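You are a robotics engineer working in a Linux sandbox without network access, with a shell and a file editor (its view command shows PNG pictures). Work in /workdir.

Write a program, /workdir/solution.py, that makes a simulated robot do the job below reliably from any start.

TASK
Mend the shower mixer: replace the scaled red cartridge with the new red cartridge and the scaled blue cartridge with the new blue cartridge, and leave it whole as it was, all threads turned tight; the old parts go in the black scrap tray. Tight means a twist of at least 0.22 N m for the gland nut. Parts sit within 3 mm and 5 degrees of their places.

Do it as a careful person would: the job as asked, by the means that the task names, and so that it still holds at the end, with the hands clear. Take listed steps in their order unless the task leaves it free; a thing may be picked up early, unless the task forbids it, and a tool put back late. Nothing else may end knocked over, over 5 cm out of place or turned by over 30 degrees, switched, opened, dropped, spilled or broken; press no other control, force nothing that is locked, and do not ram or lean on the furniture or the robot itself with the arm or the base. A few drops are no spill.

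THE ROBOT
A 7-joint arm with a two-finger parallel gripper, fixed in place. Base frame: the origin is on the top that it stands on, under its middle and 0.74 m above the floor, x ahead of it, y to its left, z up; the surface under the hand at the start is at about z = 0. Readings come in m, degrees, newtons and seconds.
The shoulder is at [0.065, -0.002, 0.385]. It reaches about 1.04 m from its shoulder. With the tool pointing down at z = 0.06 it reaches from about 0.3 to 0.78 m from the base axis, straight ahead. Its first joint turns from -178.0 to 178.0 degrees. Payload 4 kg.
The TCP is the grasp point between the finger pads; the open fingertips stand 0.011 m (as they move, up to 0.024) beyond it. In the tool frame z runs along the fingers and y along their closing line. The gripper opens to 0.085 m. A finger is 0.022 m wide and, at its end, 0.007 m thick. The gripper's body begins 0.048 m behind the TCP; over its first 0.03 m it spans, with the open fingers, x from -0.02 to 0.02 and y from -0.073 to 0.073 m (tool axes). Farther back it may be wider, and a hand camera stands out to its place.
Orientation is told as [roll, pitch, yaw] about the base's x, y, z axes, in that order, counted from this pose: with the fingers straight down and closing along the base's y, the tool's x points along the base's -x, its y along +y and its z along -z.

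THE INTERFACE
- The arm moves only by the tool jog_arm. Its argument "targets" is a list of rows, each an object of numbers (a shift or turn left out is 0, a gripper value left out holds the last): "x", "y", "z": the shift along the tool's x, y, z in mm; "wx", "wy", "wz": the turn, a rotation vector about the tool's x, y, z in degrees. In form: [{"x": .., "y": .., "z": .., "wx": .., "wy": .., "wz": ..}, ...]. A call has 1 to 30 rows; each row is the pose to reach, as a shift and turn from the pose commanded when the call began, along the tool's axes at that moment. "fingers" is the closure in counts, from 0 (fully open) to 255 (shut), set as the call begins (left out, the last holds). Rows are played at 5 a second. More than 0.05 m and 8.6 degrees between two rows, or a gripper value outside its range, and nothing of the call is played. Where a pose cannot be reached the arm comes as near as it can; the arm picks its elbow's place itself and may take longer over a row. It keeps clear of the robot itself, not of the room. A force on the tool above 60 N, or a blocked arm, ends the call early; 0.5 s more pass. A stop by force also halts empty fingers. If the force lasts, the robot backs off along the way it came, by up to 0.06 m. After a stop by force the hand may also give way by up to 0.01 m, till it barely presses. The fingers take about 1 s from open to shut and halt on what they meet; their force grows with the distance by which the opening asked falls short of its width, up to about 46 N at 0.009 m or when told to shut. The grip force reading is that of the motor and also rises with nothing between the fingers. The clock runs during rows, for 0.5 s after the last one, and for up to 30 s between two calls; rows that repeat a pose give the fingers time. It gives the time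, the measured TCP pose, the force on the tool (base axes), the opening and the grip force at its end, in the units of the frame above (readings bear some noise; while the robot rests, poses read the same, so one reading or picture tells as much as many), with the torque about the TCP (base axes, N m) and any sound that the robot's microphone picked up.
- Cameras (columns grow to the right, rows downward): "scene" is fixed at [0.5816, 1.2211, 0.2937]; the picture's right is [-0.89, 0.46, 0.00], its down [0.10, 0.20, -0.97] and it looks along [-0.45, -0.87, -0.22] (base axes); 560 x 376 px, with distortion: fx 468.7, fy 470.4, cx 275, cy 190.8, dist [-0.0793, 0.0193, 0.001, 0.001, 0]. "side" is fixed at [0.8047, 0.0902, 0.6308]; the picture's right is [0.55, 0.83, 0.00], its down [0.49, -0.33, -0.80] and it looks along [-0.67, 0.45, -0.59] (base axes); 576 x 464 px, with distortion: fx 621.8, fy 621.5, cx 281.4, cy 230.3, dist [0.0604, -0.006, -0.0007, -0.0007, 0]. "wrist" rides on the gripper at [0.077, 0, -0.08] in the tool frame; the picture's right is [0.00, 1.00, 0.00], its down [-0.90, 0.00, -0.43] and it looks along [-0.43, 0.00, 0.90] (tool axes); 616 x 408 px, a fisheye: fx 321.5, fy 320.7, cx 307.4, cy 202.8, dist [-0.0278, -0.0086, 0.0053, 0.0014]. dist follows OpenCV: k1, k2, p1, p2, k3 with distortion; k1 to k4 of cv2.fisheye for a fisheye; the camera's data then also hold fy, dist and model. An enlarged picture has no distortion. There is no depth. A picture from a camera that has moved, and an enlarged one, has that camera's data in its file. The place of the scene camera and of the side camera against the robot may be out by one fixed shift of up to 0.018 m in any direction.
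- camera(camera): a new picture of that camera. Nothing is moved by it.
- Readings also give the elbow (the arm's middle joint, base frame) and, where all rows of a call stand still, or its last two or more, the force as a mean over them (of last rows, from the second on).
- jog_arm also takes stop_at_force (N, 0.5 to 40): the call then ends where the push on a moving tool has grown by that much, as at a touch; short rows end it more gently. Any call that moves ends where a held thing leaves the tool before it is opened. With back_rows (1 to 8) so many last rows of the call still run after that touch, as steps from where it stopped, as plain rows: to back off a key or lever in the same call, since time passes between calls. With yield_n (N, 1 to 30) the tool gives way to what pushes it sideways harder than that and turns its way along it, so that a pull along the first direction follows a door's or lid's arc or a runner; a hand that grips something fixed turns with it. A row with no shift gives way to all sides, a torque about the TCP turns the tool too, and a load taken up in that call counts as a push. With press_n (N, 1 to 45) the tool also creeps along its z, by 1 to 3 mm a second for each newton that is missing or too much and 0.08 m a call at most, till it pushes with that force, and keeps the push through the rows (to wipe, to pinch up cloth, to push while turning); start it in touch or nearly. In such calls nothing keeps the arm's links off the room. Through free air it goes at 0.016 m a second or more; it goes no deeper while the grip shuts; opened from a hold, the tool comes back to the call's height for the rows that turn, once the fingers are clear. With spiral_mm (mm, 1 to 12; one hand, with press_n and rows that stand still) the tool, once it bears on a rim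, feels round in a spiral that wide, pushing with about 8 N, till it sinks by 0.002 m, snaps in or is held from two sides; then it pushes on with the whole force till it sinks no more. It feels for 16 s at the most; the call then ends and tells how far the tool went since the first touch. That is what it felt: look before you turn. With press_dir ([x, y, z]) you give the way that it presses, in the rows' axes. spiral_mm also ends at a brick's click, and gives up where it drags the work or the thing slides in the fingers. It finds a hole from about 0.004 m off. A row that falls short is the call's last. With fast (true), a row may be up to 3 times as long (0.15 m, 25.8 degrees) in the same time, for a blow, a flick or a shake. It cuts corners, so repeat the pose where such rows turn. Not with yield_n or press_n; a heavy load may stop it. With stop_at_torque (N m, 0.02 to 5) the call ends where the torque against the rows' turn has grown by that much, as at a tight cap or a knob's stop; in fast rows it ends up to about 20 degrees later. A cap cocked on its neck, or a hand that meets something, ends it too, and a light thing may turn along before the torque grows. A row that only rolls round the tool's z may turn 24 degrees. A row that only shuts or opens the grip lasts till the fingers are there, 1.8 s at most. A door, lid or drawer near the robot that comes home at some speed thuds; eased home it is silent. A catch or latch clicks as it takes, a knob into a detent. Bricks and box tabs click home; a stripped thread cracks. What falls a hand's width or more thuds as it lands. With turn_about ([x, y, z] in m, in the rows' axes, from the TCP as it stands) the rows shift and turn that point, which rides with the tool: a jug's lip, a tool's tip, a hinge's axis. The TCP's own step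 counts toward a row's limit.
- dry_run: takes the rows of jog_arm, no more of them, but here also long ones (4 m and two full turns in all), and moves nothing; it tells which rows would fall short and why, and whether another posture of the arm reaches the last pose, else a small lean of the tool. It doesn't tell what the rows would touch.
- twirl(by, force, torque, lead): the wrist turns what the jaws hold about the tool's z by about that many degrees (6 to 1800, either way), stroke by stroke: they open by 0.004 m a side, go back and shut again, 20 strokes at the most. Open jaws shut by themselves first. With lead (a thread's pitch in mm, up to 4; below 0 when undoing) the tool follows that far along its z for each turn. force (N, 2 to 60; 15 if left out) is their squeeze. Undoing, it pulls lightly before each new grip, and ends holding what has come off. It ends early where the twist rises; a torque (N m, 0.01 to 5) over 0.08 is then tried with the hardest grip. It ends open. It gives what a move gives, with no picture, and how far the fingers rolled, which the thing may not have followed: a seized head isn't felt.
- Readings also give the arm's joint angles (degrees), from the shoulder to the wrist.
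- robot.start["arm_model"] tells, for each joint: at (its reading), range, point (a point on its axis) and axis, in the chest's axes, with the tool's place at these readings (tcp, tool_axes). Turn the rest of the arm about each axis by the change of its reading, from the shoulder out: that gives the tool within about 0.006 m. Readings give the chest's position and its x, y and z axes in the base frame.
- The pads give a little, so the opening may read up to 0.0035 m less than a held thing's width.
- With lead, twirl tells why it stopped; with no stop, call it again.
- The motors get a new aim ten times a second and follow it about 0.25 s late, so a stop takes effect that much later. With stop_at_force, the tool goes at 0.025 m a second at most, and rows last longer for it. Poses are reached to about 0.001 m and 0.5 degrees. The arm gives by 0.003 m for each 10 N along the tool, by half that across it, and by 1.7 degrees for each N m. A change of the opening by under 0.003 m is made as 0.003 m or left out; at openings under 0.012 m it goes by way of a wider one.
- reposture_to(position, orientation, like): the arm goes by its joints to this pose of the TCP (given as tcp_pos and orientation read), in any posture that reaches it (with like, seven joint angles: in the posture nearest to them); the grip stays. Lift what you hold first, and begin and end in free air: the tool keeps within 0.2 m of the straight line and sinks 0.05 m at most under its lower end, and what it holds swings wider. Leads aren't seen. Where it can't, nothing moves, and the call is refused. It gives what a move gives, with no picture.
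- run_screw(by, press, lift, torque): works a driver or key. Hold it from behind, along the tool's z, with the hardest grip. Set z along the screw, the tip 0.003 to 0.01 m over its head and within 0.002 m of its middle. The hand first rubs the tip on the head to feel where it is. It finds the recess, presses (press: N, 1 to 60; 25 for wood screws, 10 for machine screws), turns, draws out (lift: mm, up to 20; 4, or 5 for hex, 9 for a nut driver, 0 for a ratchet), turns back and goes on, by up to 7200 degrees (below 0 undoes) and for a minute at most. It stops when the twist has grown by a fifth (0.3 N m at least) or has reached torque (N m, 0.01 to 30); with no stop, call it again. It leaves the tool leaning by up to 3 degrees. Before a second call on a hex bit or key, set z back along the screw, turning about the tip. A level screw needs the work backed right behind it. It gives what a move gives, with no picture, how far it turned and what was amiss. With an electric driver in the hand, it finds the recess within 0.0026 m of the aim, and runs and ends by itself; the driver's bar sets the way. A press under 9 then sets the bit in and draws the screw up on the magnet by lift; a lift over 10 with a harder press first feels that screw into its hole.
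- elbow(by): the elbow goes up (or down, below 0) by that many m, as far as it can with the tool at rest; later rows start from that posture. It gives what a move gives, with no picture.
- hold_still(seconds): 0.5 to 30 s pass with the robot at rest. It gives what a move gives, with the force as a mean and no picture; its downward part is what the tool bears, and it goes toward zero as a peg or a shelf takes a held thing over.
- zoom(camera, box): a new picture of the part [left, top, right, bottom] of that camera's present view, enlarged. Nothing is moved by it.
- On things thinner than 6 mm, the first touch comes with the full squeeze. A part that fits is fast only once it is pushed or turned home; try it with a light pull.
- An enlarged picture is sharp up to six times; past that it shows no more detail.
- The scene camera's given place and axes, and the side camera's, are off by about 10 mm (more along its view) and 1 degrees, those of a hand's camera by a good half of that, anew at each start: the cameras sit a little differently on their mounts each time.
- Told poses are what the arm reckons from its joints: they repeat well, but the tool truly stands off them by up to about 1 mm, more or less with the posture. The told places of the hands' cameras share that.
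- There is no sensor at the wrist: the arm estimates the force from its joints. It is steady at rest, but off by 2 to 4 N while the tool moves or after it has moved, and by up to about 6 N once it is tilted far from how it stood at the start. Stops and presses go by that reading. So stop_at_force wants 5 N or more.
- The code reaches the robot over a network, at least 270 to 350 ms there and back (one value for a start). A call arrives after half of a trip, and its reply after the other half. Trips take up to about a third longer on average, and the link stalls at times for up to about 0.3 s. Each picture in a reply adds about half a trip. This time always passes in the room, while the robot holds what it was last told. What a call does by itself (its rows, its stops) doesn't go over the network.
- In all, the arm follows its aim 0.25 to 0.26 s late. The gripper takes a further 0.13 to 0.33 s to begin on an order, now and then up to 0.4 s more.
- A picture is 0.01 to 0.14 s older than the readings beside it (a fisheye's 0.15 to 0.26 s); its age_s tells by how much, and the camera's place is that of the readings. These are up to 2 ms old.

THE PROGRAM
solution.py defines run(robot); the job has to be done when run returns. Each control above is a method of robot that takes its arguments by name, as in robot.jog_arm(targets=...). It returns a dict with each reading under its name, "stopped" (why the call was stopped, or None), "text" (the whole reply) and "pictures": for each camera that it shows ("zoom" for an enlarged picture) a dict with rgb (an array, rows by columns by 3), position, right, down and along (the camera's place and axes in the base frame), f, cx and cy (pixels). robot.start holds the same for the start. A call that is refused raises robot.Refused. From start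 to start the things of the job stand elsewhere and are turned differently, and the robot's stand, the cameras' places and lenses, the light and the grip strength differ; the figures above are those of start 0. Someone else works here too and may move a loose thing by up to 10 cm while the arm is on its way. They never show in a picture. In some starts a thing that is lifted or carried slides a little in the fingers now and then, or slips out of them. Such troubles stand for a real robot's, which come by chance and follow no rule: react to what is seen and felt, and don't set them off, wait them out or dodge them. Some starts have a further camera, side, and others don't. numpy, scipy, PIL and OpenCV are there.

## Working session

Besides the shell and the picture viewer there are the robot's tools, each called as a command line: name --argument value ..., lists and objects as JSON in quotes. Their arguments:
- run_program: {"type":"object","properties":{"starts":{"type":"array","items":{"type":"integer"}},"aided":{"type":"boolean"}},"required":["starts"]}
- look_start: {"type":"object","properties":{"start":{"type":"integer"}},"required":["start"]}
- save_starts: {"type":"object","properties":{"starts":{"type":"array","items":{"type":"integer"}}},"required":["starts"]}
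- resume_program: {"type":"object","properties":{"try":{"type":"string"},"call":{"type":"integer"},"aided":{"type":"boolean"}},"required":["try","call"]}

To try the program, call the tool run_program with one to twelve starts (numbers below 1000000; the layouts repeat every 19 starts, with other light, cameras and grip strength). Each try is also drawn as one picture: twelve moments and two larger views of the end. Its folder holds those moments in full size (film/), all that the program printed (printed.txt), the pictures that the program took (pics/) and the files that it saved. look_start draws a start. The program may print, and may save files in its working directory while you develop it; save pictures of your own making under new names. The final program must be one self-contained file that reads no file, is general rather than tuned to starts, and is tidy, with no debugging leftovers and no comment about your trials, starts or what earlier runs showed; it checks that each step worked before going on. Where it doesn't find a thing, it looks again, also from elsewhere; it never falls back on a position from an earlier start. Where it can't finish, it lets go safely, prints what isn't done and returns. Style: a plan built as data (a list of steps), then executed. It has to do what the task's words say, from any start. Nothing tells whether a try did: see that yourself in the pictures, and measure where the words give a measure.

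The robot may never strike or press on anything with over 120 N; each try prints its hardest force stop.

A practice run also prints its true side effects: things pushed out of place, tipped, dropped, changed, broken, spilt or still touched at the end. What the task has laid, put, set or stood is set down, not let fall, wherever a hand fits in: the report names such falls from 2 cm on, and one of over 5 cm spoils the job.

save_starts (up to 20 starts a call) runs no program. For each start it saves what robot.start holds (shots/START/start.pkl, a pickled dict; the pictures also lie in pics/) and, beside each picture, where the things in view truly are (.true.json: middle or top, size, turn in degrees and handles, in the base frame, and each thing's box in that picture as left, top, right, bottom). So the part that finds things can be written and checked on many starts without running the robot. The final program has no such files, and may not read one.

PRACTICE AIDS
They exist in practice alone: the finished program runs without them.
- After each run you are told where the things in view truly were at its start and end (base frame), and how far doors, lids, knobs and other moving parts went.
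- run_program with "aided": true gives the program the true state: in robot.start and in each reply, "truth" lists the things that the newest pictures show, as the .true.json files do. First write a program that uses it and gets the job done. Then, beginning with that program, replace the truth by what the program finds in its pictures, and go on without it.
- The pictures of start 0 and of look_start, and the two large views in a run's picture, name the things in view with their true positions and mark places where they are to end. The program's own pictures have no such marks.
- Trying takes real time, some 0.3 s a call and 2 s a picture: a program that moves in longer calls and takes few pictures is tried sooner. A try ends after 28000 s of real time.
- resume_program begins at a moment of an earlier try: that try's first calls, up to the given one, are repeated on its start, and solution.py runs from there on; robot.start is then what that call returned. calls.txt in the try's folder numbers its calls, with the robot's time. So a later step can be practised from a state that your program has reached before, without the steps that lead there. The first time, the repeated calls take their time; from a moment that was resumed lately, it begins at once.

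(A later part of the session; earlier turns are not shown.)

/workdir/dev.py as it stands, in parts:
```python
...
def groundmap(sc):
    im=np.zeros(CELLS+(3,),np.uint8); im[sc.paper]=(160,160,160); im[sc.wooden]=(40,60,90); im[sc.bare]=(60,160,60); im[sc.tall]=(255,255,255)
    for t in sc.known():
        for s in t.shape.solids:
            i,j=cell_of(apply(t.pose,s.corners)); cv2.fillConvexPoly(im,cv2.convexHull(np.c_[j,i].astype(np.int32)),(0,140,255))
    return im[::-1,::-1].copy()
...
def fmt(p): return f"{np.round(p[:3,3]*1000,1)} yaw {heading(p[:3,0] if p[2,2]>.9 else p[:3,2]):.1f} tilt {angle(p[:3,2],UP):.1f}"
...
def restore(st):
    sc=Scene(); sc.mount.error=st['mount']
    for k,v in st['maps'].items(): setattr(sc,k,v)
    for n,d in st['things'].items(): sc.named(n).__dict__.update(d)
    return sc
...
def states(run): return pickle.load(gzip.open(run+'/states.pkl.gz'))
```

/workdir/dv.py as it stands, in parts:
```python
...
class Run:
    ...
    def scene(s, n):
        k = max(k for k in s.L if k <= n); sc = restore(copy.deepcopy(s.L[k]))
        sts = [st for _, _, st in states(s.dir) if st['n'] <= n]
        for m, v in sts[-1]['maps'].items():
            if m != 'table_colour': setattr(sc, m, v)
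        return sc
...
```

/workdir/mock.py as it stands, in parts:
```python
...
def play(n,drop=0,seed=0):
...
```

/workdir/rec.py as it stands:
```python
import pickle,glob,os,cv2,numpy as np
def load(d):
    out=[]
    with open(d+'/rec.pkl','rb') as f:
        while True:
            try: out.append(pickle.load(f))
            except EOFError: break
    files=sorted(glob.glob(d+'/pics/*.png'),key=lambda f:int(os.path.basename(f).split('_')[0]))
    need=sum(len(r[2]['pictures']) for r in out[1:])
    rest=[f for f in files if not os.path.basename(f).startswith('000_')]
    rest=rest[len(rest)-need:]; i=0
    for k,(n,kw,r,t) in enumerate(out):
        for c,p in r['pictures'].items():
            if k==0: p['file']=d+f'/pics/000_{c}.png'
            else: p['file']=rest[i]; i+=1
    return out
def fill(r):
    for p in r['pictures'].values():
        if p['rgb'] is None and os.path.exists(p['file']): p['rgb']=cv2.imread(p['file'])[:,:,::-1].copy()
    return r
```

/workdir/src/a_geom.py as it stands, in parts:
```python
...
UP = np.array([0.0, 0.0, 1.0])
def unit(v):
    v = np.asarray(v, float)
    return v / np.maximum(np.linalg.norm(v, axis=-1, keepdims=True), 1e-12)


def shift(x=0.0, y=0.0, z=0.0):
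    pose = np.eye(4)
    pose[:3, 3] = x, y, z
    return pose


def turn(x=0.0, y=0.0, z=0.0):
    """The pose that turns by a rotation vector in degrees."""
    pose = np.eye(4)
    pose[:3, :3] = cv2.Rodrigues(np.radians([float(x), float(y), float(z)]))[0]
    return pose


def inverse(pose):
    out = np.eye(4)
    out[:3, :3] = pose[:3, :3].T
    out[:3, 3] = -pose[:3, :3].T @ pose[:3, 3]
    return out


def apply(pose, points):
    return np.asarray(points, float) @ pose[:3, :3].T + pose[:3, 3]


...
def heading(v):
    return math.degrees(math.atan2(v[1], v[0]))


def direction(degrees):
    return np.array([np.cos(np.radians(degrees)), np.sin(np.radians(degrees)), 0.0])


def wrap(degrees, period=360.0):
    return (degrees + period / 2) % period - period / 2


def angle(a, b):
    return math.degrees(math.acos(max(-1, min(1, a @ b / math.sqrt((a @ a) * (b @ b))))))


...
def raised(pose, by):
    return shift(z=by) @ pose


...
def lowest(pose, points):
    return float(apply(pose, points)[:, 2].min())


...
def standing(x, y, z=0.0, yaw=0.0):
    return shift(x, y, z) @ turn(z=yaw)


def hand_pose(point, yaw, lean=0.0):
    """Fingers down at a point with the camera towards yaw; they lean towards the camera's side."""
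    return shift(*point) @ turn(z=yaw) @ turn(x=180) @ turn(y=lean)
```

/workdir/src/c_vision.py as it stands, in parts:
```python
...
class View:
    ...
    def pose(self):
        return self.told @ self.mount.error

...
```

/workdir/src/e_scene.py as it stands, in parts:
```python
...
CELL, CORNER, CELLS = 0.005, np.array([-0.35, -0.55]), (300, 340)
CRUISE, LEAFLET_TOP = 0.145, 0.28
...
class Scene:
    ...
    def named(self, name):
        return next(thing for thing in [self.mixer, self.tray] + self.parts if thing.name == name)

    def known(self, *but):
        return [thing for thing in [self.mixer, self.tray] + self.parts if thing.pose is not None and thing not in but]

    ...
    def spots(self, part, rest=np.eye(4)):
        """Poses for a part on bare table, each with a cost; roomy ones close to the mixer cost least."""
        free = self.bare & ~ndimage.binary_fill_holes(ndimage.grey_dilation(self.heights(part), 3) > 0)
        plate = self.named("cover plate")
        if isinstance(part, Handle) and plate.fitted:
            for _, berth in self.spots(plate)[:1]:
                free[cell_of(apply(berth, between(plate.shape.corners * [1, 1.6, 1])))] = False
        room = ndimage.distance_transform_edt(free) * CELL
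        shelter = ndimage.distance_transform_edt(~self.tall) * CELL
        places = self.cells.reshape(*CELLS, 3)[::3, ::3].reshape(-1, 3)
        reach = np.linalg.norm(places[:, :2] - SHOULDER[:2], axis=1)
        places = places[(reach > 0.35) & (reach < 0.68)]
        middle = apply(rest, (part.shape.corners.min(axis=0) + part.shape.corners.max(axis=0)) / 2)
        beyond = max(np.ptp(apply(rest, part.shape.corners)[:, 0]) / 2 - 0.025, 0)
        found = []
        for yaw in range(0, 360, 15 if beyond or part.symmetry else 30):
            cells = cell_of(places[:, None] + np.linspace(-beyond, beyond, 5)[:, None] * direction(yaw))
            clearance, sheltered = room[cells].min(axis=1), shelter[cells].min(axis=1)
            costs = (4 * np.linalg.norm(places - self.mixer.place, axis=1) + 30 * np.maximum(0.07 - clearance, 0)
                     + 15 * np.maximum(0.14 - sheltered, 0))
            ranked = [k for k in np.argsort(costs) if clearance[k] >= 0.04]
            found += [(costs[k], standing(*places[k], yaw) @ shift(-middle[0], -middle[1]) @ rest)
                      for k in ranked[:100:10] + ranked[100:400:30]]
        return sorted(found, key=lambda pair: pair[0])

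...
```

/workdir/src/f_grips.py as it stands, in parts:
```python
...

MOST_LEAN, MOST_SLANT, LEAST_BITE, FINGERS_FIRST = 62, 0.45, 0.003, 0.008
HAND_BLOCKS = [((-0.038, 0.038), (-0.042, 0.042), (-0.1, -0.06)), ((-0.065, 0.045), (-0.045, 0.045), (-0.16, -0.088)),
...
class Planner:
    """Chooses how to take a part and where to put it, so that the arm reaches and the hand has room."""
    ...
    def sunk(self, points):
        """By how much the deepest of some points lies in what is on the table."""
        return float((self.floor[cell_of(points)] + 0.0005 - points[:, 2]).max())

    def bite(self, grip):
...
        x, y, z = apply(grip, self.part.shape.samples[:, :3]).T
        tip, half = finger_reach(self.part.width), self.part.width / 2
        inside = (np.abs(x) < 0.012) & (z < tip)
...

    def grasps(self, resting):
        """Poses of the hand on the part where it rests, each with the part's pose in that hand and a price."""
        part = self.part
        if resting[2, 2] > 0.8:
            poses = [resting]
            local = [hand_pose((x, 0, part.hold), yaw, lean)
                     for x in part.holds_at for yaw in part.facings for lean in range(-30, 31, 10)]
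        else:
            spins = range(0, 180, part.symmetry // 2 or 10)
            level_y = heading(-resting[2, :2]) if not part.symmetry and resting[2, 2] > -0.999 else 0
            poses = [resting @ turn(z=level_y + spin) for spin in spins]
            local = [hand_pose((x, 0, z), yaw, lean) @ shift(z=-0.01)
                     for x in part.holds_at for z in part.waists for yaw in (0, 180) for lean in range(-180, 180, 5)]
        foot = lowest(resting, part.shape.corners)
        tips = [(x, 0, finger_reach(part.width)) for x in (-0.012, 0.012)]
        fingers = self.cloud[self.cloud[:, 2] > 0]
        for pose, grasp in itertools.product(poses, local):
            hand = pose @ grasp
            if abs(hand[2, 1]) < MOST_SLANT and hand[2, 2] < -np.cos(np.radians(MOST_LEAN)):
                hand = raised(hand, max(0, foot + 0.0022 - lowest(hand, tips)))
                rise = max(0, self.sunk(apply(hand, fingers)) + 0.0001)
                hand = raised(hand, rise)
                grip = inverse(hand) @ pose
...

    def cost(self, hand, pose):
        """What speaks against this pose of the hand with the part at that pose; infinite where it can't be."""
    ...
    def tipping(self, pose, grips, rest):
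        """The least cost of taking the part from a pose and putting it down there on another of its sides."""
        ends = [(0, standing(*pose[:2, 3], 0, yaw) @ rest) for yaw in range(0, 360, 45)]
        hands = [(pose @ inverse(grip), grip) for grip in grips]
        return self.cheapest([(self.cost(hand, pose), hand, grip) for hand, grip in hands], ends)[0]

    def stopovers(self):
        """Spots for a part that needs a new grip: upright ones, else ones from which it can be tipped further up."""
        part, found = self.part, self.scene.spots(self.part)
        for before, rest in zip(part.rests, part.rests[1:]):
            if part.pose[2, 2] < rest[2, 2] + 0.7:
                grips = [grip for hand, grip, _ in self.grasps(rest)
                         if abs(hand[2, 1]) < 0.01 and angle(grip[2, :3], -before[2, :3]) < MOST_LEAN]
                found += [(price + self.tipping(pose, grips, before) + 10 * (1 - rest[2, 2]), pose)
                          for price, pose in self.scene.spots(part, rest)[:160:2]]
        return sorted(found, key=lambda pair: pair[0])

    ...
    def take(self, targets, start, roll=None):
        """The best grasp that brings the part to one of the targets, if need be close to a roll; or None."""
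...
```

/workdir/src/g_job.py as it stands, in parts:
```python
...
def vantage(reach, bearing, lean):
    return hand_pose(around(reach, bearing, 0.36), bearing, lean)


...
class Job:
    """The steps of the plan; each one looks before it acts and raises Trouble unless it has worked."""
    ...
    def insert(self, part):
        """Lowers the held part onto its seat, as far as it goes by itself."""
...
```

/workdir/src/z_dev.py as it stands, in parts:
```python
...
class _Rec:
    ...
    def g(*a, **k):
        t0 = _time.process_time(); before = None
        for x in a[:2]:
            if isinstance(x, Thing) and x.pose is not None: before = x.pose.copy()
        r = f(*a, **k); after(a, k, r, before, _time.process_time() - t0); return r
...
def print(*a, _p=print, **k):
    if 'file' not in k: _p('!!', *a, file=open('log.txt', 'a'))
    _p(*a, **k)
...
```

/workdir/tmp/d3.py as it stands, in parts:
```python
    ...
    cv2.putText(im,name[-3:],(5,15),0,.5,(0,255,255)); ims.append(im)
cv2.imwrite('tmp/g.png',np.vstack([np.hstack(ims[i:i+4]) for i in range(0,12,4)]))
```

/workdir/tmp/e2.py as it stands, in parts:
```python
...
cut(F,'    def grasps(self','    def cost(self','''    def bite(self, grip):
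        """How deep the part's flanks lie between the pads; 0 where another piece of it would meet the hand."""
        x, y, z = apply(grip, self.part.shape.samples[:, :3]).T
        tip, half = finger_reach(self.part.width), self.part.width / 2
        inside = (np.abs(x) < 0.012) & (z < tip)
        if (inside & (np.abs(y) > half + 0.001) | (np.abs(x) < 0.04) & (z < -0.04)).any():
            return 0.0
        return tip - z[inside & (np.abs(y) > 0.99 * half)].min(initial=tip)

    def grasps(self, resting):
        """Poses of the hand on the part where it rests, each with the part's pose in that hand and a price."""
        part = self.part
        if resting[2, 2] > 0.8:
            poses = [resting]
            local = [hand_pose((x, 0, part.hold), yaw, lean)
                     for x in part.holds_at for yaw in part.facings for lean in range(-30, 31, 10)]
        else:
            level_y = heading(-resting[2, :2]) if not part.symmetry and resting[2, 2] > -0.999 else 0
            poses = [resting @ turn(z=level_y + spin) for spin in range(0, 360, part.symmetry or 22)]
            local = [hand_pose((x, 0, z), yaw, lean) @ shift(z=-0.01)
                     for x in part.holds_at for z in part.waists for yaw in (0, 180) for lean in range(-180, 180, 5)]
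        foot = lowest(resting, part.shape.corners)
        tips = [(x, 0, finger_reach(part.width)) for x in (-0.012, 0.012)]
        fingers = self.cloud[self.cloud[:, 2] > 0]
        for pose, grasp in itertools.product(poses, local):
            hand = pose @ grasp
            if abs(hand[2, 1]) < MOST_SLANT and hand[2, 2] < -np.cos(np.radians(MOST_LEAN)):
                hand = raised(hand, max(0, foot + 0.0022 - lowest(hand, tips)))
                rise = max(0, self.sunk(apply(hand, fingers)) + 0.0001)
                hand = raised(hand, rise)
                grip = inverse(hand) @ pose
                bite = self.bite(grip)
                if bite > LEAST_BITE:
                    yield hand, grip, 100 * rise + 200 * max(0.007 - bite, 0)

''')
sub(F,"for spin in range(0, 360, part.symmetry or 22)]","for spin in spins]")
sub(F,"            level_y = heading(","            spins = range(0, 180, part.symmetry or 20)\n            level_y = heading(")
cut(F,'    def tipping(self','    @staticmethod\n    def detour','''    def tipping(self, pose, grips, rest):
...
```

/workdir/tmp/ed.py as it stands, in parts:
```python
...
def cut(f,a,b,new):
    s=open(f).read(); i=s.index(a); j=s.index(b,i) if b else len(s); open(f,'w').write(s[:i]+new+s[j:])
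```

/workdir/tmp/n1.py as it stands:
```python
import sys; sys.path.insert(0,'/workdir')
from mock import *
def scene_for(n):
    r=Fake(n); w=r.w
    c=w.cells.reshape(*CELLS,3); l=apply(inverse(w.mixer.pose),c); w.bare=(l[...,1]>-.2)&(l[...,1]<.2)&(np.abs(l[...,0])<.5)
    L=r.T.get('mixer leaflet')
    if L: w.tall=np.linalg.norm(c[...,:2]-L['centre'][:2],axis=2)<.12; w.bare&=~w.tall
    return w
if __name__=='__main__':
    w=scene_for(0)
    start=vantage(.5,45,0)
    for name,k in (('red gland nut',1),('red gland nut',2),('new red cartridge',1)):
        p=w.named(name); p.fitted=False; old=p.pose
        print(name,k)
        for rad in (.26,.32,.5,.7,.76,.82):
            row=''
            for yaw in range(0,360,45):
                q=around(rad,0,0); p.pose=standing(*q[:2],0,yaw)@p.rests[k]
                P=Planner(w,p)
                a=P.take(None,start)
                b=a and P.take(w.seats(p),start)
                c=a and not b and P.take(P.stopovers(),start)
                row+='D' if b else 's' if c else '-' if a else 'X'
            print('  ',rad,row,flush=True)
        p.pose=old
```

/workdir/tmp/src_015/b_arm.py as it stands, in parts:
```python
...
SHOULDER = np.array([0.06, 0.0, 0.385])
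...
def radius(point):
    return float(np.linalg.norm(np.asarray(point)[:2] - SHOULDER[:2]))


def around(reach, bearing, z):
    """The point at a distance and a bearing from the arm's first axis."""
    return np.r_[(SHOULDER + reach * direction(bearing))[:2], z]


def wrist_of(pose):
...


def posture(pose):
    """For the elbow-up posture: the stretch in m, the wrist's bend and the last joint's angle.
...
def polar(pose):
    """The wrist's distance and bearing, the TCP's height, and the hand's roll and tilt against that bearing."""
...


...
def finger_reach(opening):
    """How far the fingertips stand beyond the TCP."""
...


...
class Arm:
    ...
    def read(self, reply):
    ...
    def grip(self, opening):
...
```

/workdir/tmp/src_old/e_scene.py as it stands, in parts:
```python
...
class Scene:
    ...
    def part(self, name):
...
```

```bash
cd /workdir; cat tmp/ed.py; cat > tmp/e3.py <<'E'
import sys; sys.path.insert(0,'/workdir/tmp')
import re
p='/workdir/src/f_grips.py'; s=open(p).read()
def sub(a,b):
    global s
    assert s.count(a)==1,(s.count(a),a); s=s.replace(a,b)
sub('''        """How deep the part's flanks lie between the pads; 0 where another piece of it would meet the hand."""
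        x, y, z = apply(grip, self.part.shape.samples[:, :3]).T
        tip, half = finger_reach(self.part.width), self.part.width / 2
        inside = (np.abs(x) < 0.012) & (z < tip)
        if (inside & (np.abs(y) > half + 0.001) | (np.abs(x) < 0.04) & (z < -0.04)).any():
            return 0.0
        return tip - z[inside & (np.abs(y) > 0.99 * half)].min(initial=tip)
''','''        """How deep the part's flanks lie between the pads, and how much wider than its usual grip it is there."""
        x, y, z = apply(grip, self.part.shape.samples[:, :3]).T
        tip, half = finger_reach(self.part.width), self.part.width / 2
        inside = (np.abs(x) < 0.012) & (z < tip)
        if ((np.abs(x) < 0.04) & (z < -0.04)).any():
            return 0.0, 0.0
        return tip - z[inside & (np.abs(y) > 0.99 * half)].min(initial=tip), np.abs(y[inside]).max(initial=half) - half
''')
sub('''range(0, 180, part.symmetry or 20)''','''range(0, 180, part.symmetry // 2 or 10)''')
sub('''                bite = self.bite(grip)
                if bite > LEAST_BITE:
                    yield hand, grip, 100 * rise + 200 * max(0.007 - bite, 0)
''','''                depth, excess = self.bite(grip)
                if depth > LEAST_BITE and excess < 0.0035:
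                    yield hand, grip, 100 * rise + 200 * max(0.007 - depth, 0) + 1000 * excess
''')
open(p,'w').write(s)
E
python3 tmp/e3.py; sed -i 's/for rad in (.26,.3,.34,.4,.5,.6,.68,.74,.8,.85)/for rad in (.26,.32,.5,.7,.76,.82)/; s/range(0,360,30):/range(0,360,45):/; s/,(.red handle.,1),(.red handle.,2)//' tmp/n1.py; timeout 500 python3 -u tmp/n1.py
```

```text
def sub(f,a,b,n=1):
    s=open(f).read(); assert s.count(a)>=1,(f,a); open(f,'w').write(s.replace(a,b) if n==0 else s.replace(a,b,n))
def cut(f,a,b,new):
    s=open(f).read(); i=s.index(a); j=s.index(b,i) if b else len(s); open(f,'w').write(s[:i]+new+s[j:])
red gland nut 1
   0.26 ssssssss
   0.32 ssssssss
   0.5 ssssssss
   0.7 ssssssss
   0.76 ssXsssXs
   0.82 ssXsssXs
red gland nut 2
   0.26 ssssssss
   0.32 ssssssss
   0.5 ssssssss
   0.7 ssssssss
   0.76 ssssssss
   0.82 ssssssss
new red cartridge 1
   0.26 ssssssss
   0.32 ssssssss
   0.5 ssssssss
   0.7 ssssssss
   0.76 ss-sssss
   0.82 ssXsssXs
```

```bash
cd /workdir; cat > tmp/e4.py <<'E'
import sys; sys.path.insert(0,'/workdir/tmp')
from ed import *
f='/workdir/src/f_grips.py'
sub(f,'62, 0.45, 0.003','62, 0.52, 0.003')
sub(f,'''                hand = raised(hand, max(0, foot + 0.0022 - lowest(hand, tips)))
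                rise = max(0, self.sunk(apply(hand, fingers)) + 0.0001)
                hand = raised(hand, rise)
''','''                up = (UP - hand[2, 1] * hand[:3, 1]) / (1 - hand[2, 1] ** 2)
                hand = shift(*up * max(0, foot + 0.0022 - lowest(hand, tips))) @ hand
                rise = max(0, self.sunk(apply(hand, fingers)) + 0.0001)
                hand = shift(*up * rise) @ hand
''')
E
python3 tmp/e4.py; cat > tmp/n2.py <<'E'
import sys; sys.path.insert(0,'/workdir'); sys.path.insert(0,'/workdir/tmp')
from n1 import *
w=scene_for(0); start=vantage(.5,45,0)
for name,k in (('new red cartridge',1),('red gland nut',1),('red handle',1)):
  p=w.named(name); p.fitted=False; old=p.pose
  for rad in (.76,.8,.84):
    q=around(rad,0,0); p.pose=standing(*q[:2],0,90)@p.rests[k]
    P=Planner(w,p); G=[(P.cost(h,h@g),h,g,pr) for h,g,pr in P.grasps(p.pose)]
    ok=[x for x in G if x[0]<1e9]
    t=time.time(); S=P.stopovers(); t=time.time()-t
    print(name,rad,len(G),len(ok),len(S),sum(s[0]<1e9 for s in S),sum(s[1][2,2]<.9 and s[0]<1e9 for s in S),round(t,1),P.take(S,start) is not None,sorted({round(x[1][2,1],2) for x in G}),flush=True)
  p.pose=old
E
timeout 500 python3 -u tmp/n2.py
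```

```text
new red cartridge 0.76 320 56 308 241 13 0.4 False [np.float64(-0.49), np.float64(-0.34), np.float64(-0.17), np.float64(-0.0), np.float64(0.17), np.float64(0.34), np.float64(0.49)]
new red cartridge 0.8 320 10 308 241 13 0.4 False [np.float64(-0.49), np.float64(-0.34), np.float64(-0.17), np.float64(-0.0), np.float64(0.17), np.float64(0.34), np.float64(0.49)]
new red cartridge 0.84 320 0 308 241 13 0.4 False [np.float64(-0.49), np.float64(-0.34), np.float64(-0.17), np.float64(-0.0), np.float64(0.17), np.float64(0.34), np.float64(0.49)]
red gland nut 0.76 62 0 536 484 28 0.4 False [np.float64(-0.5), np.float64(0.0), np.float64(0.5)]
red gland nut 0.8 62 6 536 484 28 0.4 False [np.float64(-0.5), np.float64(0.0), np.float64(0.5)]
red gland nut 0.84 62 6 536 484 28 0.4 False [np.float64(-0.5), np.float64(0.0), np.float64(0.5)]
red handle 0.76 500 112 272 198 6 0.5 True [np.float64(-0.34), np.float64(-0.17), np.float64(0.0), np.float64(0.17), np.float64(0.34)]
red handle 0.8 500 48 272 198 6 0.5 False [np.float64(-0.34), np.float64(-0.17), np.float64(0.0), np.float64(0.17), np.float64(0.34)]
red handle 0.84 500 0 272 198 6 0.5 False [np.float64(-0.34), np.float64(-0.17), np.float64(0.0), np.float64(0.17), np.float64(0.34)]
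```

```bash
cd /workdir; cat > tmp/e5.py <<'E'
import sys; sys.path.insert(0,'/workdir/tmp')
from ed import *
f='/workdir/src/f_grips.py'
cut(f,'''    def grasps(self, resting):''','''        foot = lowest(resting, part.shape.corners)''','''    def holds(self, resting):
        """The poses that look the same as the resting one, and poses of the hand in their frame.

        A part that is not upright is taken from its -x side, which is on top when it lies."""
        part = self.part
        if resting[2, 2] > 0.8:
            return [resting], [hand_pose((x, 0, part.hold), yaw, lean)
                               for x in part.holds_at for yaw in part.facings for lean in range(-30, 31, 10)]
        if part.symmetry or resting[2, 2] < -0.9:
            spins = range(0, 360, part.symmetry or 20)
        else:
            spins = heading(-resting[2, :2]) + np.arange(-60, 61, 10)
        yaws = (0, 180, 30, 210) if isinstance(part, Nut) else (0, 180)
        local = [hand_pose((x, 0, z), yaw, lean) @ shift(z=-0.01)
                 for x in part.holds_at for z in part.waists for yaw in yaws for lean in range(-180, 180, 5)]
        return ([resting @ turn(z=spin) for spin in spins],
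                [hand for hand in local if hand[0, 2] > -0.01 or isinstance(part, Plate)])

    def grasps(self, resting):
        """Poses of the hand on the part where it rests, each with the part's pose in that hand and a price."""
        part = self.part
''')
sub(f,'itertools.product(poses, local):','itertools.product(*self.holds(resting)):')
E
python3 tmp/e5.py; timeout 200 python3 -u tmp/n2.py; sed -i 's/(.new red cartridge.,1)):/("new red cartridge",1),("red handle",2)):/; s/range(0,360,45):/range(0,360,90):/' tmp/n1.py; time timeout 350 python3 -u tmp/n1.py
```

```text
new red cartridge 0.76 320 56 308 241 13 0.4 True [np.float64(-0.49), np.float64(-0.34), np.float64(-0.17), np.float64(-0.0), np.float64(0.17), np.float64(0.34), np.float64(0.49)]
new red cartridge 0.8 320 10 308 241 13 0.4 True [np.float64(-0.49), np.float64(-0.34), np.float64(-0.17), np.float64(-0.0), np.float64(0.17), np.float64(0.34), np.float64(0.49)]
new red cartridge 0.84 320 0 308 241 13 0.4 False [np.float64(-0.49), np.float64(-0.34), np.float64(-0.17), np.float64(-0.0), np.float64(0.17), np.float64(0.34), np.float64(0.49)]
red gland nut 0.76 142 27 536 484 28 0.4 True [np.float64(-0.5), np.float64(0.0), np.float64(0.5)]
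red gland nut 0.8 142 36 536 484 28 0.4 True [np.float64(-0.5), np.float64(0.0), np.float64(0.5)]
red gland nut 0.84 142 26 536 484 28 0.4 True [np.float64(-0.5), np.float64(0.0), np.float64(0.5)]
red handle 0.76 500 112 272 198 6 0.5 True [np.float64(-0.34), np.float64(-0.17), np.float64(0.0), np.float64(0.17), np.float64(0.34)]
red handle 0.8 500 48 272 198 6 0.5 True [np.float64(-0.34), np.float64(-0.17), np.float64(0.0), np.float64(0.17), np.float64(0.34)]
red handle 0.84 500 0 272 198 6 0.5 False [np.float64(-0.34), np.float64(-0.17), np.float64(0.0), np.float64(0.17), np.float64(0.34)]
red gland nut 1
   0.26 ssss
   0.32 ssss
   0.5 ssss
   0.7 ssss
   0.76 ssss
   0.82 ssss
red gland nut 2
   0.26 ssss
   0.32 ssss
   0.5 ssss
   0.7 ssss
   0.76 ssss
   0.82 ssss
new red cartridge 1
   0.26 ssss
   0.32 ssss
   0.5 ssss
   0.7 ssss
   0.76 ssss
   0.82 ssss
red handle 2
   0.26 ssss
   0.32 ssss
   0.5 ssss
   0.7 ssss
   0.76 ssss
real	5m50.007s
user	5m48.147s
sys	0m0.318s
```

```bash
cd /workdir; cat > tmp/n3.py <<'E'
import sys; sys.path.insert(0,'/workdir'); sys.path.insert(0,'/workdir/tmp')
from n1 import *
w=scene_for(0); start=vantage(.5,45,0)
for name,k in (('red handle',1),('new red cartridge',1),('red gland nut',1),('cover plate',1)):
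    p=w.named(name); p.fitted=False; old=p.pose; rest=p.rests[1]; before=p.rests[0]
    p.pose=standing(.5,-.2)@rest; P=Planner(w,p)
    grips = [grip for hand, grip, _ in P.grasps(rest) if abs(hand[2, 1]) < 0.01 and angle(grip[2, :3], -before[2, :3]) < MOST_LEAN]
    print(name,len(grips),sorted({round(angle(g[2,:3],-UP)) for g in grips}))
    for rad in (.36,.42,.48,.54,.6,.66):
        print('  ',rad,[round(min(99,P.tipping(standing(*around(rad,-20,0)[:2],0,yaw-20)@rest,grips,before)),1) for yaw in range(0,360,30)])
    p.pose=old
E
timeout 500 python3 -u tmp/n3.py | sed 's/np.float64//g'
```

```text
red handle 28 [30, 35, 40, 45, 50, 55, 60]
   0.36 [99, 99, 99, 99, 99, 99, 99, 99, 99, 99, 99, 99]
   0.42 [99, 99, 99, 99, 99, 99, 99, 99, 99, 99, 99, 99]
   0.48 [(3.3), (3.2), (3.2), (3.2), 99, 99, 99, 99, 99, (3.2), (3.2), (3.2)]
   0.54 [99, (4.0), (3.3), (3.1), (3.3), 99, 99, 99, (3.4), (3.0), (3.4), (4.1)]
   0.6 [99, 99, (3.6), (3.1), (3.2), 99, 99, 99, (3.2), (3.1), (3.6), 99]
   0.66 [99, 99, 99, (3.1), (3.0), 99, 99, 99, (3.0), (3.1), 99, 99]
new red cartridge 20 [40, 45, 50, 55, 60]
   0.36 [99, 99, 99, 99, 99, 99, 99, 99, 99, 99, 99, 99]
   0.42 [99, 99, 99, 99, 99, 99, 99, 99, 99, 99, 99, 99]
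   0.48 [99, 99, (3.9), (3.9), (4.0), 99, 99, 99, (4.0), (3.9), (3.9), 99]
   0.54 [99, 99, (4.6), (3.8), (4.0), 99, 99, 99, (4.1), (3.8), (4.6), 99]
   0.6 [99, 99, 99, (3.9), (3.9), 99, 99, 99, (3.9), (3.9), 99, 99]
   0.66 [99, 99, 99, (4.3), (3.8), 99, 99, 99, (3.8), (4.3), 99, 99]
red gland nut 14 [30, 35, 40, 45, 50, 55, 60]
   0.36 [99, 99, 99, 99, 99, 99, 99, 99, 99, 99, 99, 99]
   0.42 [99, 99, 99, 99, 99, 99, 99, 99, 99, 99, 99, 99]
   0.48 [(3.3), (3.2), (3.2), (3.2), 99, 99, 99, 99, 99, (3.2), (3.2), (3.2)]
   0.54 [(4.3), (3.9), (3.3), (3.0), (3.3), 99, 99, 99, (3.4), (3.0), (3.5), (4.0)]
   0.6 [99, 99, (3.5), (3.1), (3.2), 99, 99, 99, (3.1), (3.1), (3.5), 99]
   0.66 [99, 99, 99, (3.1), (3.0), 99, 99, 99, (3.0), (3.1), 99, 99]
cover plate 78 [30, 35, 40, 45, 50, 55, 60]
   0.36 [99, 99, 99, 99, 99, 99, 99, 99, 99, 99, 99, 99]
   0.42 [99, 99, (3.6), (3.6), (4.9), 99, 99, 99, (4.9), (3.7), (3.7), 99]
   0.48 [(4.6), (3.5), (3.2), (3.1), (3.4), 99, 99, 99, (3.4), (3.1), (3.2), (3.5)]
   0.54 [99, 99, (3.3), (3.0), (3.3), 99, 99, 99, (3.3), (3.0), (3.4), 99]
   0.6 [99, 99, 99, (2.9), (3.1), (4.7), 99, (4.7), (3.1), (2.9), 99, 99]
   0.66 [99, 99, 99, (3.3), (3.0), (4.5), 99, (4.4), (3.0), (3.3), 99, 99]
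```

```bash
cd /workdir; cat > tmp/e6.py <<'E'
import sys; sys.path.insert(0,'/workdir/tmp')
from ed import *
f='/workdir/src/e_scene.py'
sub(f,'''        """Poses for a part on bare table, each with a cost; roomy ones close to the mixer cost least."""
''','''        """Poses for a part on bare table, each with a cost; roomy ones close to the mixer cost least.

        One that is still to be tipped up lies further out and across the arm, where the hand can lean both ways."""
''')
sub(f,'''        reach = np.linalg.norm(places[:, :2] - SHOULDER[:2], axis=1)
        places = places[(reach > 0.35) & (reach < 0.68)]
''','''        reach, tipped = np.linalg.norm(places[:, :2] - SHOULDER[:2], axis=1), rest[2, 2] < 0.9
        places = places[(reach > (0.48 if tipped else 0.35)) & (reach < 0.68)]
        outward = unit((places - SHOULDER) * [1, 1, 0])
''')
sub(f,'''                     + 15 * np.maximum(0.14 - sheltered, 0))
''','''                     + 15 * np.maximum(0.14 - sheltered, 0) + 3 * tipped * (outward @ direction(yaw)) ** 2)
''')
f='/workdir/src/f_grips.py'
sub(f,'[:160:2]]','[:100:2]]')
E
python3 tmp/e6.py; timeout 200 python3 -u tmp/n2.py | cut -c1-70; (timeout 550 python3 -u mock.py q 0.012 0 7 2 21 > tmp/ma.txt 2>&1 &  timeout 550 python3 -u mock.py q 0.012 5 9 30 12 > tmp/mb.txt 2>&1; wait); cat tmp/ma.txt tmp/mb.txt | cut -c1-170
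```

```text
new red cartridge 0.76 320 56 278 252 24 0.6 True [np.float64(-0.49), 
new red cartridge 0.8 320 10 278 252 24 0.6 True [np.float64(-0.49), n
new red cartridge 0.84 320 0 278 252 24 0.6 False [np.float64(-0.49), 
red gland nut 0.76 142 27 506 483 27 0.5 True [np.float64(-0.5), np.fl
red gland nut 0.8 142 36 506 483 27 0.5 True [np.float64(-0.5), np.flo
red gland nut 0.84 142 26 506 483 27 0.5 True [np.float64(-0.5), np.fl
red handle 0.76 500 112 240 225 33 0.9 True [np.float64(-0.34), np.flo
red handle 0.8 500 48 240 225 33 0.9 True [np.float64(-0.34), np.float
red handle 0.84 500 0 240 225 33 0.9 False [np.float64(-0.34), np.floa
   DROP blue handle [372.3 510.8  21. ] yaw 44.7 tilt 90.0 0.6 59
remove blue handle: the load slipped
     down blue handle [333.5 548.1  21. ] yaw -60.0 tilt 90.0 lean 0
   DROP cover plate [535.5 347.6  10. ] yaw 107.5 tilt 180.0 0.59 36
remove cover plate: the load slipped
     down cover plate [376. 454.  95.] yaw 135.0 tilt 90.0 lean 60
   DROP cover plate [544.9 354.3  10. ] yaw -15.4 tilt 180.0 0.6 36
remove cover plate: the load slipped
     down cover plate [376. 454.  95.] yaw 135.0 tilt 90.0 lean 60
   DROP new red cartridge [303.4 178.3  17.3] yaw -98.7 tilt 99.5 0.3 36
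fit new red cartridge: the load slipped
     down new red cartridge [453.1 272.   17.3] yaw -45.0 tilt 99.5 lean 1
   DROP scaled blue cartridge [ 86.6 649.6   0. ] yaw -150.0 tilt 0.0 0.65 88
scrap scaled blue cartridge: the load slipped
   DROP cover plate [404.3 399.1  10. ] yaw -127.4 tilt 180.0 0.53 49
fit cover plate: the load slipped
     down cover plate [402.5 352.5  10. ] yaw 127.6 tilt 180.0 lean 0
     down cover plate [383.1 415.   95. ] yaw -30.0 tilt 90.0 lean 60
   DROP cover plate [468.6 434.   10. ] yaw 153.6 tilt 180.0 0.6 47
fit cover plate: the load slipped
     down cover plate [376. 454.  95.] yaw 135.0 tilt 90.0 lean 60
   DROP cover plate [456.9 242.9  10. ] yaw 95.3 tilt 180.0 0.47 31
fit cover plate: the load slipped
     down cover plate [376.1 454.   95. ] yaw 135.0 tilt 90.0 lean 35
The mixer is mended.
0 t 1443 calls 443 pics 129 cpu 201 worst [np.float64(0.01), 9, 154] []
   DROP red handle [511.4 403.2  21. ] yaw 91.8 tilt 90.0 0.61 42
remove red handle: the load slipped
   DROP blue handle [580.1 405.2  36. ] yaw 1.3 tilt 180.0 0.66 38
remove blue handle: the load slipped
remove blue handle: the blue handle can't be put down in this grip
remove blue handle: the blue handle can't be put down in this grip
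remove blue handle: the blue handle can't be put down in this grip
remove blue handle: the blue handle can't be put down in this grip
remove blue handle: the blue handle can't be put down in this grip
remove blue handle: the blue handle can't be put down in this grip
remove blue handle: the blue handle can't be put down in this grip
Not done: remove blue handle; remove cover plate; remove red gland nut; scrap scaled red cartridge; fit new red cartridge; fit red gland nut; tighten red gland nut; remov
7 t 161 calls 49 pics 23 cpu 26 worst [np.float64(0.007), 9, 145] ['red handle', 'scaled red cartridge', 'new red cartridge', 'blue handle', 'scaled blue cartridge', 'new
   DROP new blue cartridge [607.2 518.9  17.3] yaw 160.5 tilt 99.5 0.75 43
fit new blue cartridge: the load slipped
fit new blue cartridge: there is no way to take the new blue cartridge
fit new blue cartridge: there is no way to take the new blue cartridge
fit new blue cartridge: there is no way to take the new blue cartridge
fit new blue cartridge: there is no way to take the new blue cartridge
fit new blue cartridge: there is no way to take the new blue cartridge
fit new blue cartridge: there is no way to take the new blue cartridge
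fit new blue cartridge: there is no way to take the new blue cartridge
Not done: fit new blue cartridge; fit blue gland nut; tighten blue gland nut; fit cover plate; fit red handle; fit blue handle; inspect scrap tray; inspect mixer
2 t 585 calls 191 pics 60 cpu 10 worst [np.float64(0.032), 9, 151] ['cover plate', 'red handle', 'blue handle', 'blue gland nut', 'new blue cartridge']
   DROP red gland nut [314.1 251.2  22. ] yaw 179.1 tilt 180.0 0.36 45
remove red gland nut: the load slipped
remove red gland nut: there is no way to take the red gland nut
remove red gland nut: there is no way to take the red gland nut
remove red gland nut: there is no way to take the red gland nut
remove red gland nut: there is no way to take the red gland nut
remove red gland nut: there is no way to take the red gland nut
remove red gland nut: there is no way to take the red gland nut
remove red gland nut: there is no way to take the red gland nut
Not done: remove red gland nut; scrap scaled red cartridge; fit new red cartridge; fit red gland nut; tighten red gland nut; remove blue gland nut; scrap scaled blue cart
2 t 264 calls 87 pics 41 cpu 8 worst [np.float64(0.069), 9, 150] ['cover plate', 'red handle', 'red gland nut', 'scaled red cartridge', 'new red cartridge', 'blue handle'
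   DROP cover plate [587.7 584.2  10. ] yaw 84.8 tilt 180.0 0.79 48
remove cover plate: the load slipped
     down cover plate [612.4 307.5  10. ] yaw -114.5 tilt 180.0 lean 25
     down cover plate [565.  341.8  95. ] yaw -60.0 tilt 90.0 lean 55
   DROP red gland nut [365.5 261.2  22. ] yaw -4.0 tilt 180.0 0.4 41
remove red gland nut: the load slipped
remove red gland nut: the red gland nut can't be put down in this grip
remove red gland nut: the red gland nut can't be put down in this grip
remove red gland nut: the red gland nut can't be put down in this grip
remove red gland nut: the red gland nut can't be put down in this grip
remove red gland nut: the red gland nut can't be put down in this grip
remove red gland nut: the red gland nut can't be put down in this grip
remove red gland nut: the red gland nut can't be put down in this grip
Not done: remove red gland nut; scrap scaled red cartridge; fit new red cartridge; fit red gland nut; tighten red gland nut; remove blue gland nut; scrap scaled blue cart
5 t 369 calls 112 pics 39 cpu 71 worst [np.float64(0.042), 9, 150] ['cover plate', 'red handle', 'red gland nut', 'scaled red cartridge', 'new red cartridge', 'blue handl
   DROP blue handle [156.8 701.8   0. ] yaw 107.7 tilt 0.0 0.71 82
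remove blue handle: the load slipped
   DROP new red cartridge [272.  290.3  17.3] yaw -58.1 tilt 99.5 0.36 54
fit new red cartridge: the load slipped
The mixer is mended.
9 t 877 calls 289 pics 69 cpu 12 worst [np.float64(0.01), 9, 150] []
   DROP cover plate [325.9 430.4  10. ] yaw -42.6 tilt 180.0 0.51 58
fit cover plate: the load slipped
     down cover plate [301.8 470.   95. ] yaw 150.0 tilt 90.0 lean 60
   DROP cover plate [322.4 377.5  10. ] yaw -2.7 tilt 180.0 0.46 55
fit cover plate: the load slipped
     down cover plate [301.8 470.   95. ] yaw 150.0 tilt 90.0 lean 60
   DROP cover plate [365.  375.1  10. ] yaw -177.3 tilt 180.0 0.48 51
fit cover plate: the load slipped
     down cover plate [282.5 427.5  10. ] yaw -123.7 tilt 180.0 lean 0
     down cover plate [301.8 470.   95. ] yaw 150.0 tilt 90.0 lean 60
fit cover plate: no grip on the cover plate suits its place
   DROP cover plate [359.1 378.   10. ] yaw -124.2 tilt 180.0 0.48 52
fit cover plate: the load slipped
     down cover plate [282.5 427.5  10. ] yaw -125.9 tilt 180.0 lean 0
     down cover plate [301.9 470.   95. ] yaw 150.0 tilt 90.0 lean 60
   DROP cover plate [419.3 219.4  10. ] yaw 19.5 tilt 180.0 0.42 31
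fit cover plate: the load slipped
     down cover plate [301.7 470.   95. ] yaw 150.0 tilt 90.0 lean 60
   DROP cover plate [352.3 331.6  10. ] yaw -92.4 tilt 180.0 0.44 49
fit cover plate: the load slipped
     down cover plate [282.5 427.5  10. ] yaw -38.6 tilt 180.0 lean 0
     down cover plate [301.8 470.   95. ] yaw 150.0 tilt 90.0 lean 60
   DROP cover plate [299.2 248.3  10. ] yaw 54.6 tilt 180.0 0.34 46
fit cover plate: the load slipped
Not done: fit cover plate; fit red handle; fit blue handle; inspect scrap tray; inspect mixer
11 t 1480 calls 443 pics 123 cpu 108 worst [np.float64(0.02), 9, 153] ['cover plate', 'red handle', 'blue handle']
   DROP blue handle [ 81.1 324.   21. ] yaw -167.0 tilt 90.0 0.32 86
remove blue handle: the load slipped
   DROP cover plate [349.  590.2  10. ] yaw 111.7 tilt 180.0 0.66 64
remove cover plate: the load slipped
     down cover plate [282.5 487.5  10. ] yaw 49.6 tilt 180.0 lean 0
     down cover plate [286.8 545.   95. ] yaw 150.0 tilt 90.0 lean 60
   DROP cover plate [364.2 548.6  10. ] yaw -34.8 tilt 180.0 0.63 61
remove cover plate: the load slipped
   DROP cover plate [548.  483.5  10. ] yaw 145.8 tilt 180.0 0.69 45
remove cover plate: the load slipped
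   DROP cover plate [606.1 549.4  10. ] yaw 54.1 tilt 180.0 0.77 45
remove cover plate: the load slipped
     down cover plate [282.5 607.5  10. ] yaw 10.1 tilt 180.0 lean 10
   DROP cover plate [312.3 676.9  10. ] yaw 78.9 tilt 180.0 0.72 70
remove cover plate: the load slipped
     down cover plate [282.5 487.6  10. ] yaw 120.6 tilt 180.0 lean 5
   DROP cover plate [374.5 599.2  10. ] yaw 92.6 tilt 180.0 0.68 62
remove cover plate: the load slipped
     down cover plate [282.6 487.5  10. ] yaw -108.4 tilt 180.0 lean 0
     down cover plate [286.9 545.   95. ] yaw 150.1 tilt 90.0 lean 60
   DROP cover plate [404.2 668.4  10. ] yaw 106.3 tilt 180.0 0.75 63
remove cover plate: the load slipped
     down cover plate [282.5 607.6  10. ] yaw 124.6 tilt 180.0 lean 10
     down cover plate [286.9 545.   95. ] yaw 150.0 tilt 90.0 lean 60
   DROP new red cartridge [125.7 323.3  17.3] yaw 34.1 tilt 99.5 0.33 79
fit new red cartridge: the load slipped
fit new red cartridge: there is no way to take the new red cartridge
fit new red cartridge: there is no way to take the new red cartridge
fit new red cartridge: there is no way to take the new red cartridge
fit new red cartridge: there is no way to take the new red cartridge
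fit new red cartridge: there is no way to take the new red cartridge
fit new red cartridge: there is no way to take the new red cartridge
fit new red cartridge: there is no way to take the new red cartridge
Not done: fit new red cartridge; fit red gland nut; tighten red gland nut; remove blue gland nut; scrap scaled blue cartridge; fit new blue cartridge; fit blue gland nut;
12 t 944 calls 275 pics 113 cpu 115 worst [np.float64(0.009), 9, 155] ['cover plate', 'red handle', 'red gland nut', 'new red cartridge', 'blue handle', 'scaled blue cart
```

```bash
cd /workdir; cat > tmp/n4.py <<'E'
import sys; sys.path.insert(0,'/workdir'); sys.path.insert(0,'/workdir/tmp')
from n1 import *
start=vantage(.5,45,0)
def why(P,h,pose):
    lean, foot = angle(h[:3, 2], -UP), lowest(pose, P.part.shape.corners)
    if abs(h[2,1])>MOST_SLANT or lean>MOST_LEAN: return 'lean'
    for tag,x in (('',h),('up-',raised(h,CRUISE-foot))):
        st,b,r=posture(x)
        if not .265<st<.729: return tag+'stretch'
        if not 14<b<110: return tag+'bend'
        if abs(r)>=155: return tag+'roll'
        if radius(wrist_of(x))<=.24: return tag+'near'
        if abs(wrap(r-polar(x)[3]))>=75: return tag+'flip'
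    return 'ok' if P.cost(h,pose)<1e9 else 'sunk'
from collections import Counter
for n,name,k,xy,yaw in ((2,'new blue cartridge',1,(.607,.519),160.5),(2,'red gland nut',2,(.314,.251),179),(12,'new red cartridge',1,(.1257,.3233),34),(7,'blue handle',2,(.58,.405),1.3),(5,'red gland nut',2,(.3655,.261),-4)):
    w=scene_for(n); p=w.named(name); p.fitted=False
    p.pose=standing(*xy,0,yaw)@raised(turn(y=p.tilts[k]),p.rests[k][2,3])
    P=Planner(w,p); G=list(P.grasps(p.pose)); S=P.stopovers()
    print(n,name,Counter(why(P,h,h@g) for h,g,_ in G),len(S),Counter((round(s[1][2,2],1),s[0]<1e9) for s in S))
    ok=[(h,g) for h,g,_ in G if why(P,h,h@g)=='ok']
    print('   ',Counter(why(P,s[1]@inverse(g),s[1]) for h,g in ok[::5] for s in S if s[0]<1e9), P.take(S,start) is not None)
    print('   near',[(t.name,round(np.linalg.norm(t.place-p.place),3)) for t in w.known(p) if np.linalg.norm(t.place-p.place)<.15])
E
timeout 500 python3 -u tmp/n4.py | sed 's/np.float64//g; s/np\.//g'
```

```text
2 new blue cartridge Counter() 218 Counter({((1.0), True_): 168, ((-0.2), False_): 30, ((-0.2), True_): 20})
    Counter() False
   near [('red handle', (0.13)), ('red gland nut', (0.116)), ('scaled red cartridge', (0.114))]
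2 red gland nut Counter({'roll': 100, 'ok': 72, 'flip': 49, 'stretch': 36, 'bend': 28, 'sunk': 27}) 412 Counter({((1.0), True_): 312, ((-1.0), True_): 28, ((0.0), True_): 27, ((0.0), False_): 23, ((-1.0), False_): 22})
    Counter({'lean': 4950, 'ok': 373, 'sunk': 82, 'stretch': 48, 'roll': 29, 'flip': 23}) True
   near []
12 new red cartridge Counter({'roll': 74, 'flip': 71, 'sunk': 64, 'stretch': 44, 'bend': 28, 'ok': 27, 'near': 12}) 206 Counter({((1.0), True_): 156, ((-0.2), False_): 42, ((-0.2), True_): 8})
    Counter({'lean': 936, 'ok': 44, 'sunk': 3, 'bend': 1}) True
   near []
7 blue handle Counter({'ok': 436, 'stretch': 300, 'flip': 78, 'roll': 78, 'sunk': 22, 'bend': 16, 'up-stretch': 4, 'up-roll': 2}) 244 Counter({((1.0), True_): 144, ((0.0), True_): 30, ((-1.0), True_): 26, ((-1.0), False_): 24, ((0.0), False_): 20})
    Counter({'lean': 14622, 'ok': 1939, 'roll': 377, 'sunk': 276, 'stretch': 195, 'flip': 158, 'near': 12, 'up-bend': 11, 'bend': 10}) True
   near []
5 red gland nut Counter({'roll': 99, 'ok': 94, 'bend': 32, 'flip': 31, 'sunk': 30, 'stretch': 24, 'up-bend': 2}) 580 Counter({((1.0), True_): 480, ((-1.0), True_): 31, ((0.0), True_): 27, ((0.0), False_): 23, ((-1.0), False_): 19})
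    Counter({'lean': 9525, 'ok': 528, 'stretch': 69, 'sunk': 58, 'roll': 28, 'flip': 12, 'bend': 2}) True
   near []
```

```bash
cd /workdir; cat > tmp/n5.py <<'E'
import sys; sys.path.insert(0,'/workdir')
from mock import *
import mock
from collections import Counter
def why(P,h,pose):
    lean, foot = angle(h[:3, 2], -UP), lowest(pose, P.part.shape.corners)
    if abs(h[2,1])>MOST_SLANT or lean>MOST_LEAN: return 'lean'
    for tag,x in (('',h),('up-',raised(h,CRUISE-foot))):
        st,b,r=posture(x)
        if not .265<st<.729: return tag+'stretch'
        if not 14<b<110: return tag+'bend'
        if abs(r)>=155: return tag+'roll'
        if radius(wrist_of(x))<=.24: return tag+'near'
        if abs(wrap(r-polar(x)[3]))>=75: return tag+'flip'
    return 'ok' if P.cost(h,pose)<1e9 else 'sunk'
class Done(BaseException): pass
rec_=Job.recover
def recover(j):
    e=sys.exc_info()
    rec_(j)
att=Job.attempt
import builtins
def hook(name,test):
    f=getattr(Job,name)
    def g(j,*a,**k):
        p=j.held or a[0]; pose=None if p.pose is None else p.pose.copy()
        try: return f(j,*a,**k)
        except Trouble as t:
            if test in str(t):
                p.pose=pose if p.pose is None else p.pose
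                P=Planner(j.scene,p); S=P.stopovers()
                print('  FAIL',t,fmt(p.pose),{(round(float(a),1),bool(b)):c for (a,b),c in Counter((round(s[1][2,2],1),s[0]<1e9) for s in S).items()})
                if j.held: print('  grip',np.round(j.grip,3).tolist(),dict(Counter(why(P,s[1]@inverse(j.grip),s[1]) for s in S if s[0]<1e9)))
                else:
                    G=list(P.grasps(p.pose)); ok=[(h,g) for h,g,_ in G if why(P,h,h@g)=='ok']
                    print('  ',dict(Counter(why(P,h,h@g) for h,g,_ in G)),dict(Counter(why(P,s[1]@inverse(g),s[1]) for h,g in ok[::3] for s in S if s[0]<1e9)))
                    print('   near',[(t.name,round(float(np.linalg.norm(t.place-p.place)),3)) for t in j.scene.known(p) if np.linalg.norm(t.place-p.place)<.2])
                raise Done
            raise
    setattr(Job,name,g)
hook('grasp','no way'); hook('carry','put down')
for n in sys.argv[2:]:
    try: play(int(n)%19,float(sys.argv[1]),int(n))
    except Done: pass
E
(timeout 550 python3 -u tmp/n5.py 0.012 7 21 > tmp/ma.txt 2>&1 &  timeout 550 python3 -u tmp/n5.py 0.012 5 > tmp/mb.txt 2>&1; wait); cat tmp/ma.txt tmp/mb.txt | cut -c1-370
```

```text
   DROP red handle [511.4 403.2  21. ] yaw 91.8 tilt 90.0 0.61 42
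remove red handle: the load slipped
   DROP blue handle [580.1 405.2  36. ] yaw 1.3 tilt 180.0 0.66 38
remove blue handle: the load slipped
  FAIL the blue handle can't be put down in this grip [483.5 503.1 166. ] yaw -60.0 tilt 90.0 {(1.0, True): 132, (0.0, True): 10, (0.0, False): 20}
  grip [[0.087, 0.492, -0.866, 0.015], [-0.985, 0.173, -0.0, 0.0], [0.15, 0.853, 0.5, 0.001], [0.0, 0.0, 0.0, 1.0]] {'lean': 142}
   DROP red gland nut [314.1 251.2  22. ] yaw 179.1 tilt 180.0 0.36 45
remove red gland nut: the load slipped
  FAIL there is no way to take the red gland nut [314.1 251.2  22. ] yaw 179.1 tilt 180.0 {(1.0, True): 192}
   {'ok': 72, 'flip': 49, 'bend': 28, 'roll': 100, 'sunk': 27, 'stretch': 36} {'lean': 4608}
   near [('scrap tray', 0.18)]
   DROP cover plate [587.7 584.2  10. ] yaw 84.8 tilt 180.0 0.79 48
remove cover plate: the load slipped
     down cover plate [612.4 307.5  10. ] yaw -114.5 tilt 180.0 lean 25
     down cover plate [565.  341.8  95. ] yaw -60.0 tilt 90.0 lean 55
   DROP red gland nut [365.5 261.2  22. ] yaw -4.0 tilt 180.0 0.4 41
remove red gland nut: the load slipped
  FAIL the red gland nut can't be put down in this grip [574.7 375.3 164.4] yaw -45.0 tilt 90.0 {(1.0, True): 480, (0.0, True): 37, (0.0, False): 13}
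  grip [[-0.433, -0.75, 0.5, -0.001], [0.866, -0.5, -0.0, -0.0], [0.25, 0.433, 0.866, 0.007], [0.0, 0.0, 0.0, 1.0]] {'lean': 517}
```

```bash
cd /workdir; cat tmp/d3.py; ls runs | grep 015; ls runs/015_start190 runs/015_start190/pics | head -20; cat > tmp/d4.py <<'E'
import sys; sys.path.insert(0,'/workdir')
from dev import *
ims=[]
for run in sys.argv[1:]:
    S=states(run); st=[s for a,n,s in S if a=='scrap'][0] if any(a=='scrap' for a,n,s in S) else S[-1][2]
    sc=restore(st); im=groundmap(sc)
    o=np.array(CELLS)-1-((SHOULDER[:2]-CORNER)/CELL)
    for r in (.35,.48,.68): cv2.circle(im,(int(o[1]),int(o[0])),int(r/CELL),(255,255,0),1)
    cv2.putText(im,run[-3:],(5,20),0,.6,(255,255,255)); ims.append(im)
while len(ims)%4: ims.append(ims[0]*0)
cv2.imwrite('tmp/g.png',np.vstack([np.hstack(ims[i:i+4]) for i in range(0,len(ims),4)]))
E
python3 tmp/d4.py runs/015_*
```

```text
import sys; sys.path.insert(0,'.')
from dv import *
ims=[]
for name in sorted(glob.glob('runs/015_*')):
    r=Run(name); ns=sorted(r.L)[:7]; st=[s for a,_,s in states(name) if a=='map_table'][0]; sc=restore(st)
    for n in ns: sc.map_ground(r.view(n,sc.mount))
    im=groundmap(sc)
    for t in [t for n in ns for t in r.view(n,sc.mount).truth if 'leaflet' in t['name']][:1]:
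        i,j=cell_of(np.array(t['centre'])); cv2.circle(im,(int(CELLS[1]-j),int(CELLS[0]-i)),3,(0,0,255),-1)
    cv2.putText(im,name[-3:],(5,15),0,.5,(0,255,255)); ims.append(im)
cv2.imwrite('tmp/g.png',np.vstack([np.hstack(ims[i:i+4]) for i in range(0,12,4)]))
015_start190
015_start192
015_start193
015_start194
015_start197
015_start198
015_start199
015_start202
015_start204
015_start205
015_start206
015_start207
runs/015_start190:
calls.txt
film
film.png
log.txt
looks.pkl
pics
printed.txt
rec.pkl
solution.py
states.pkl.gz

runs/015_start190/pics:
000_scene.json
000_scene.png
000_side.json
000_side.png
000_wrist.json
000_wrist.png
003_wrist.json
```

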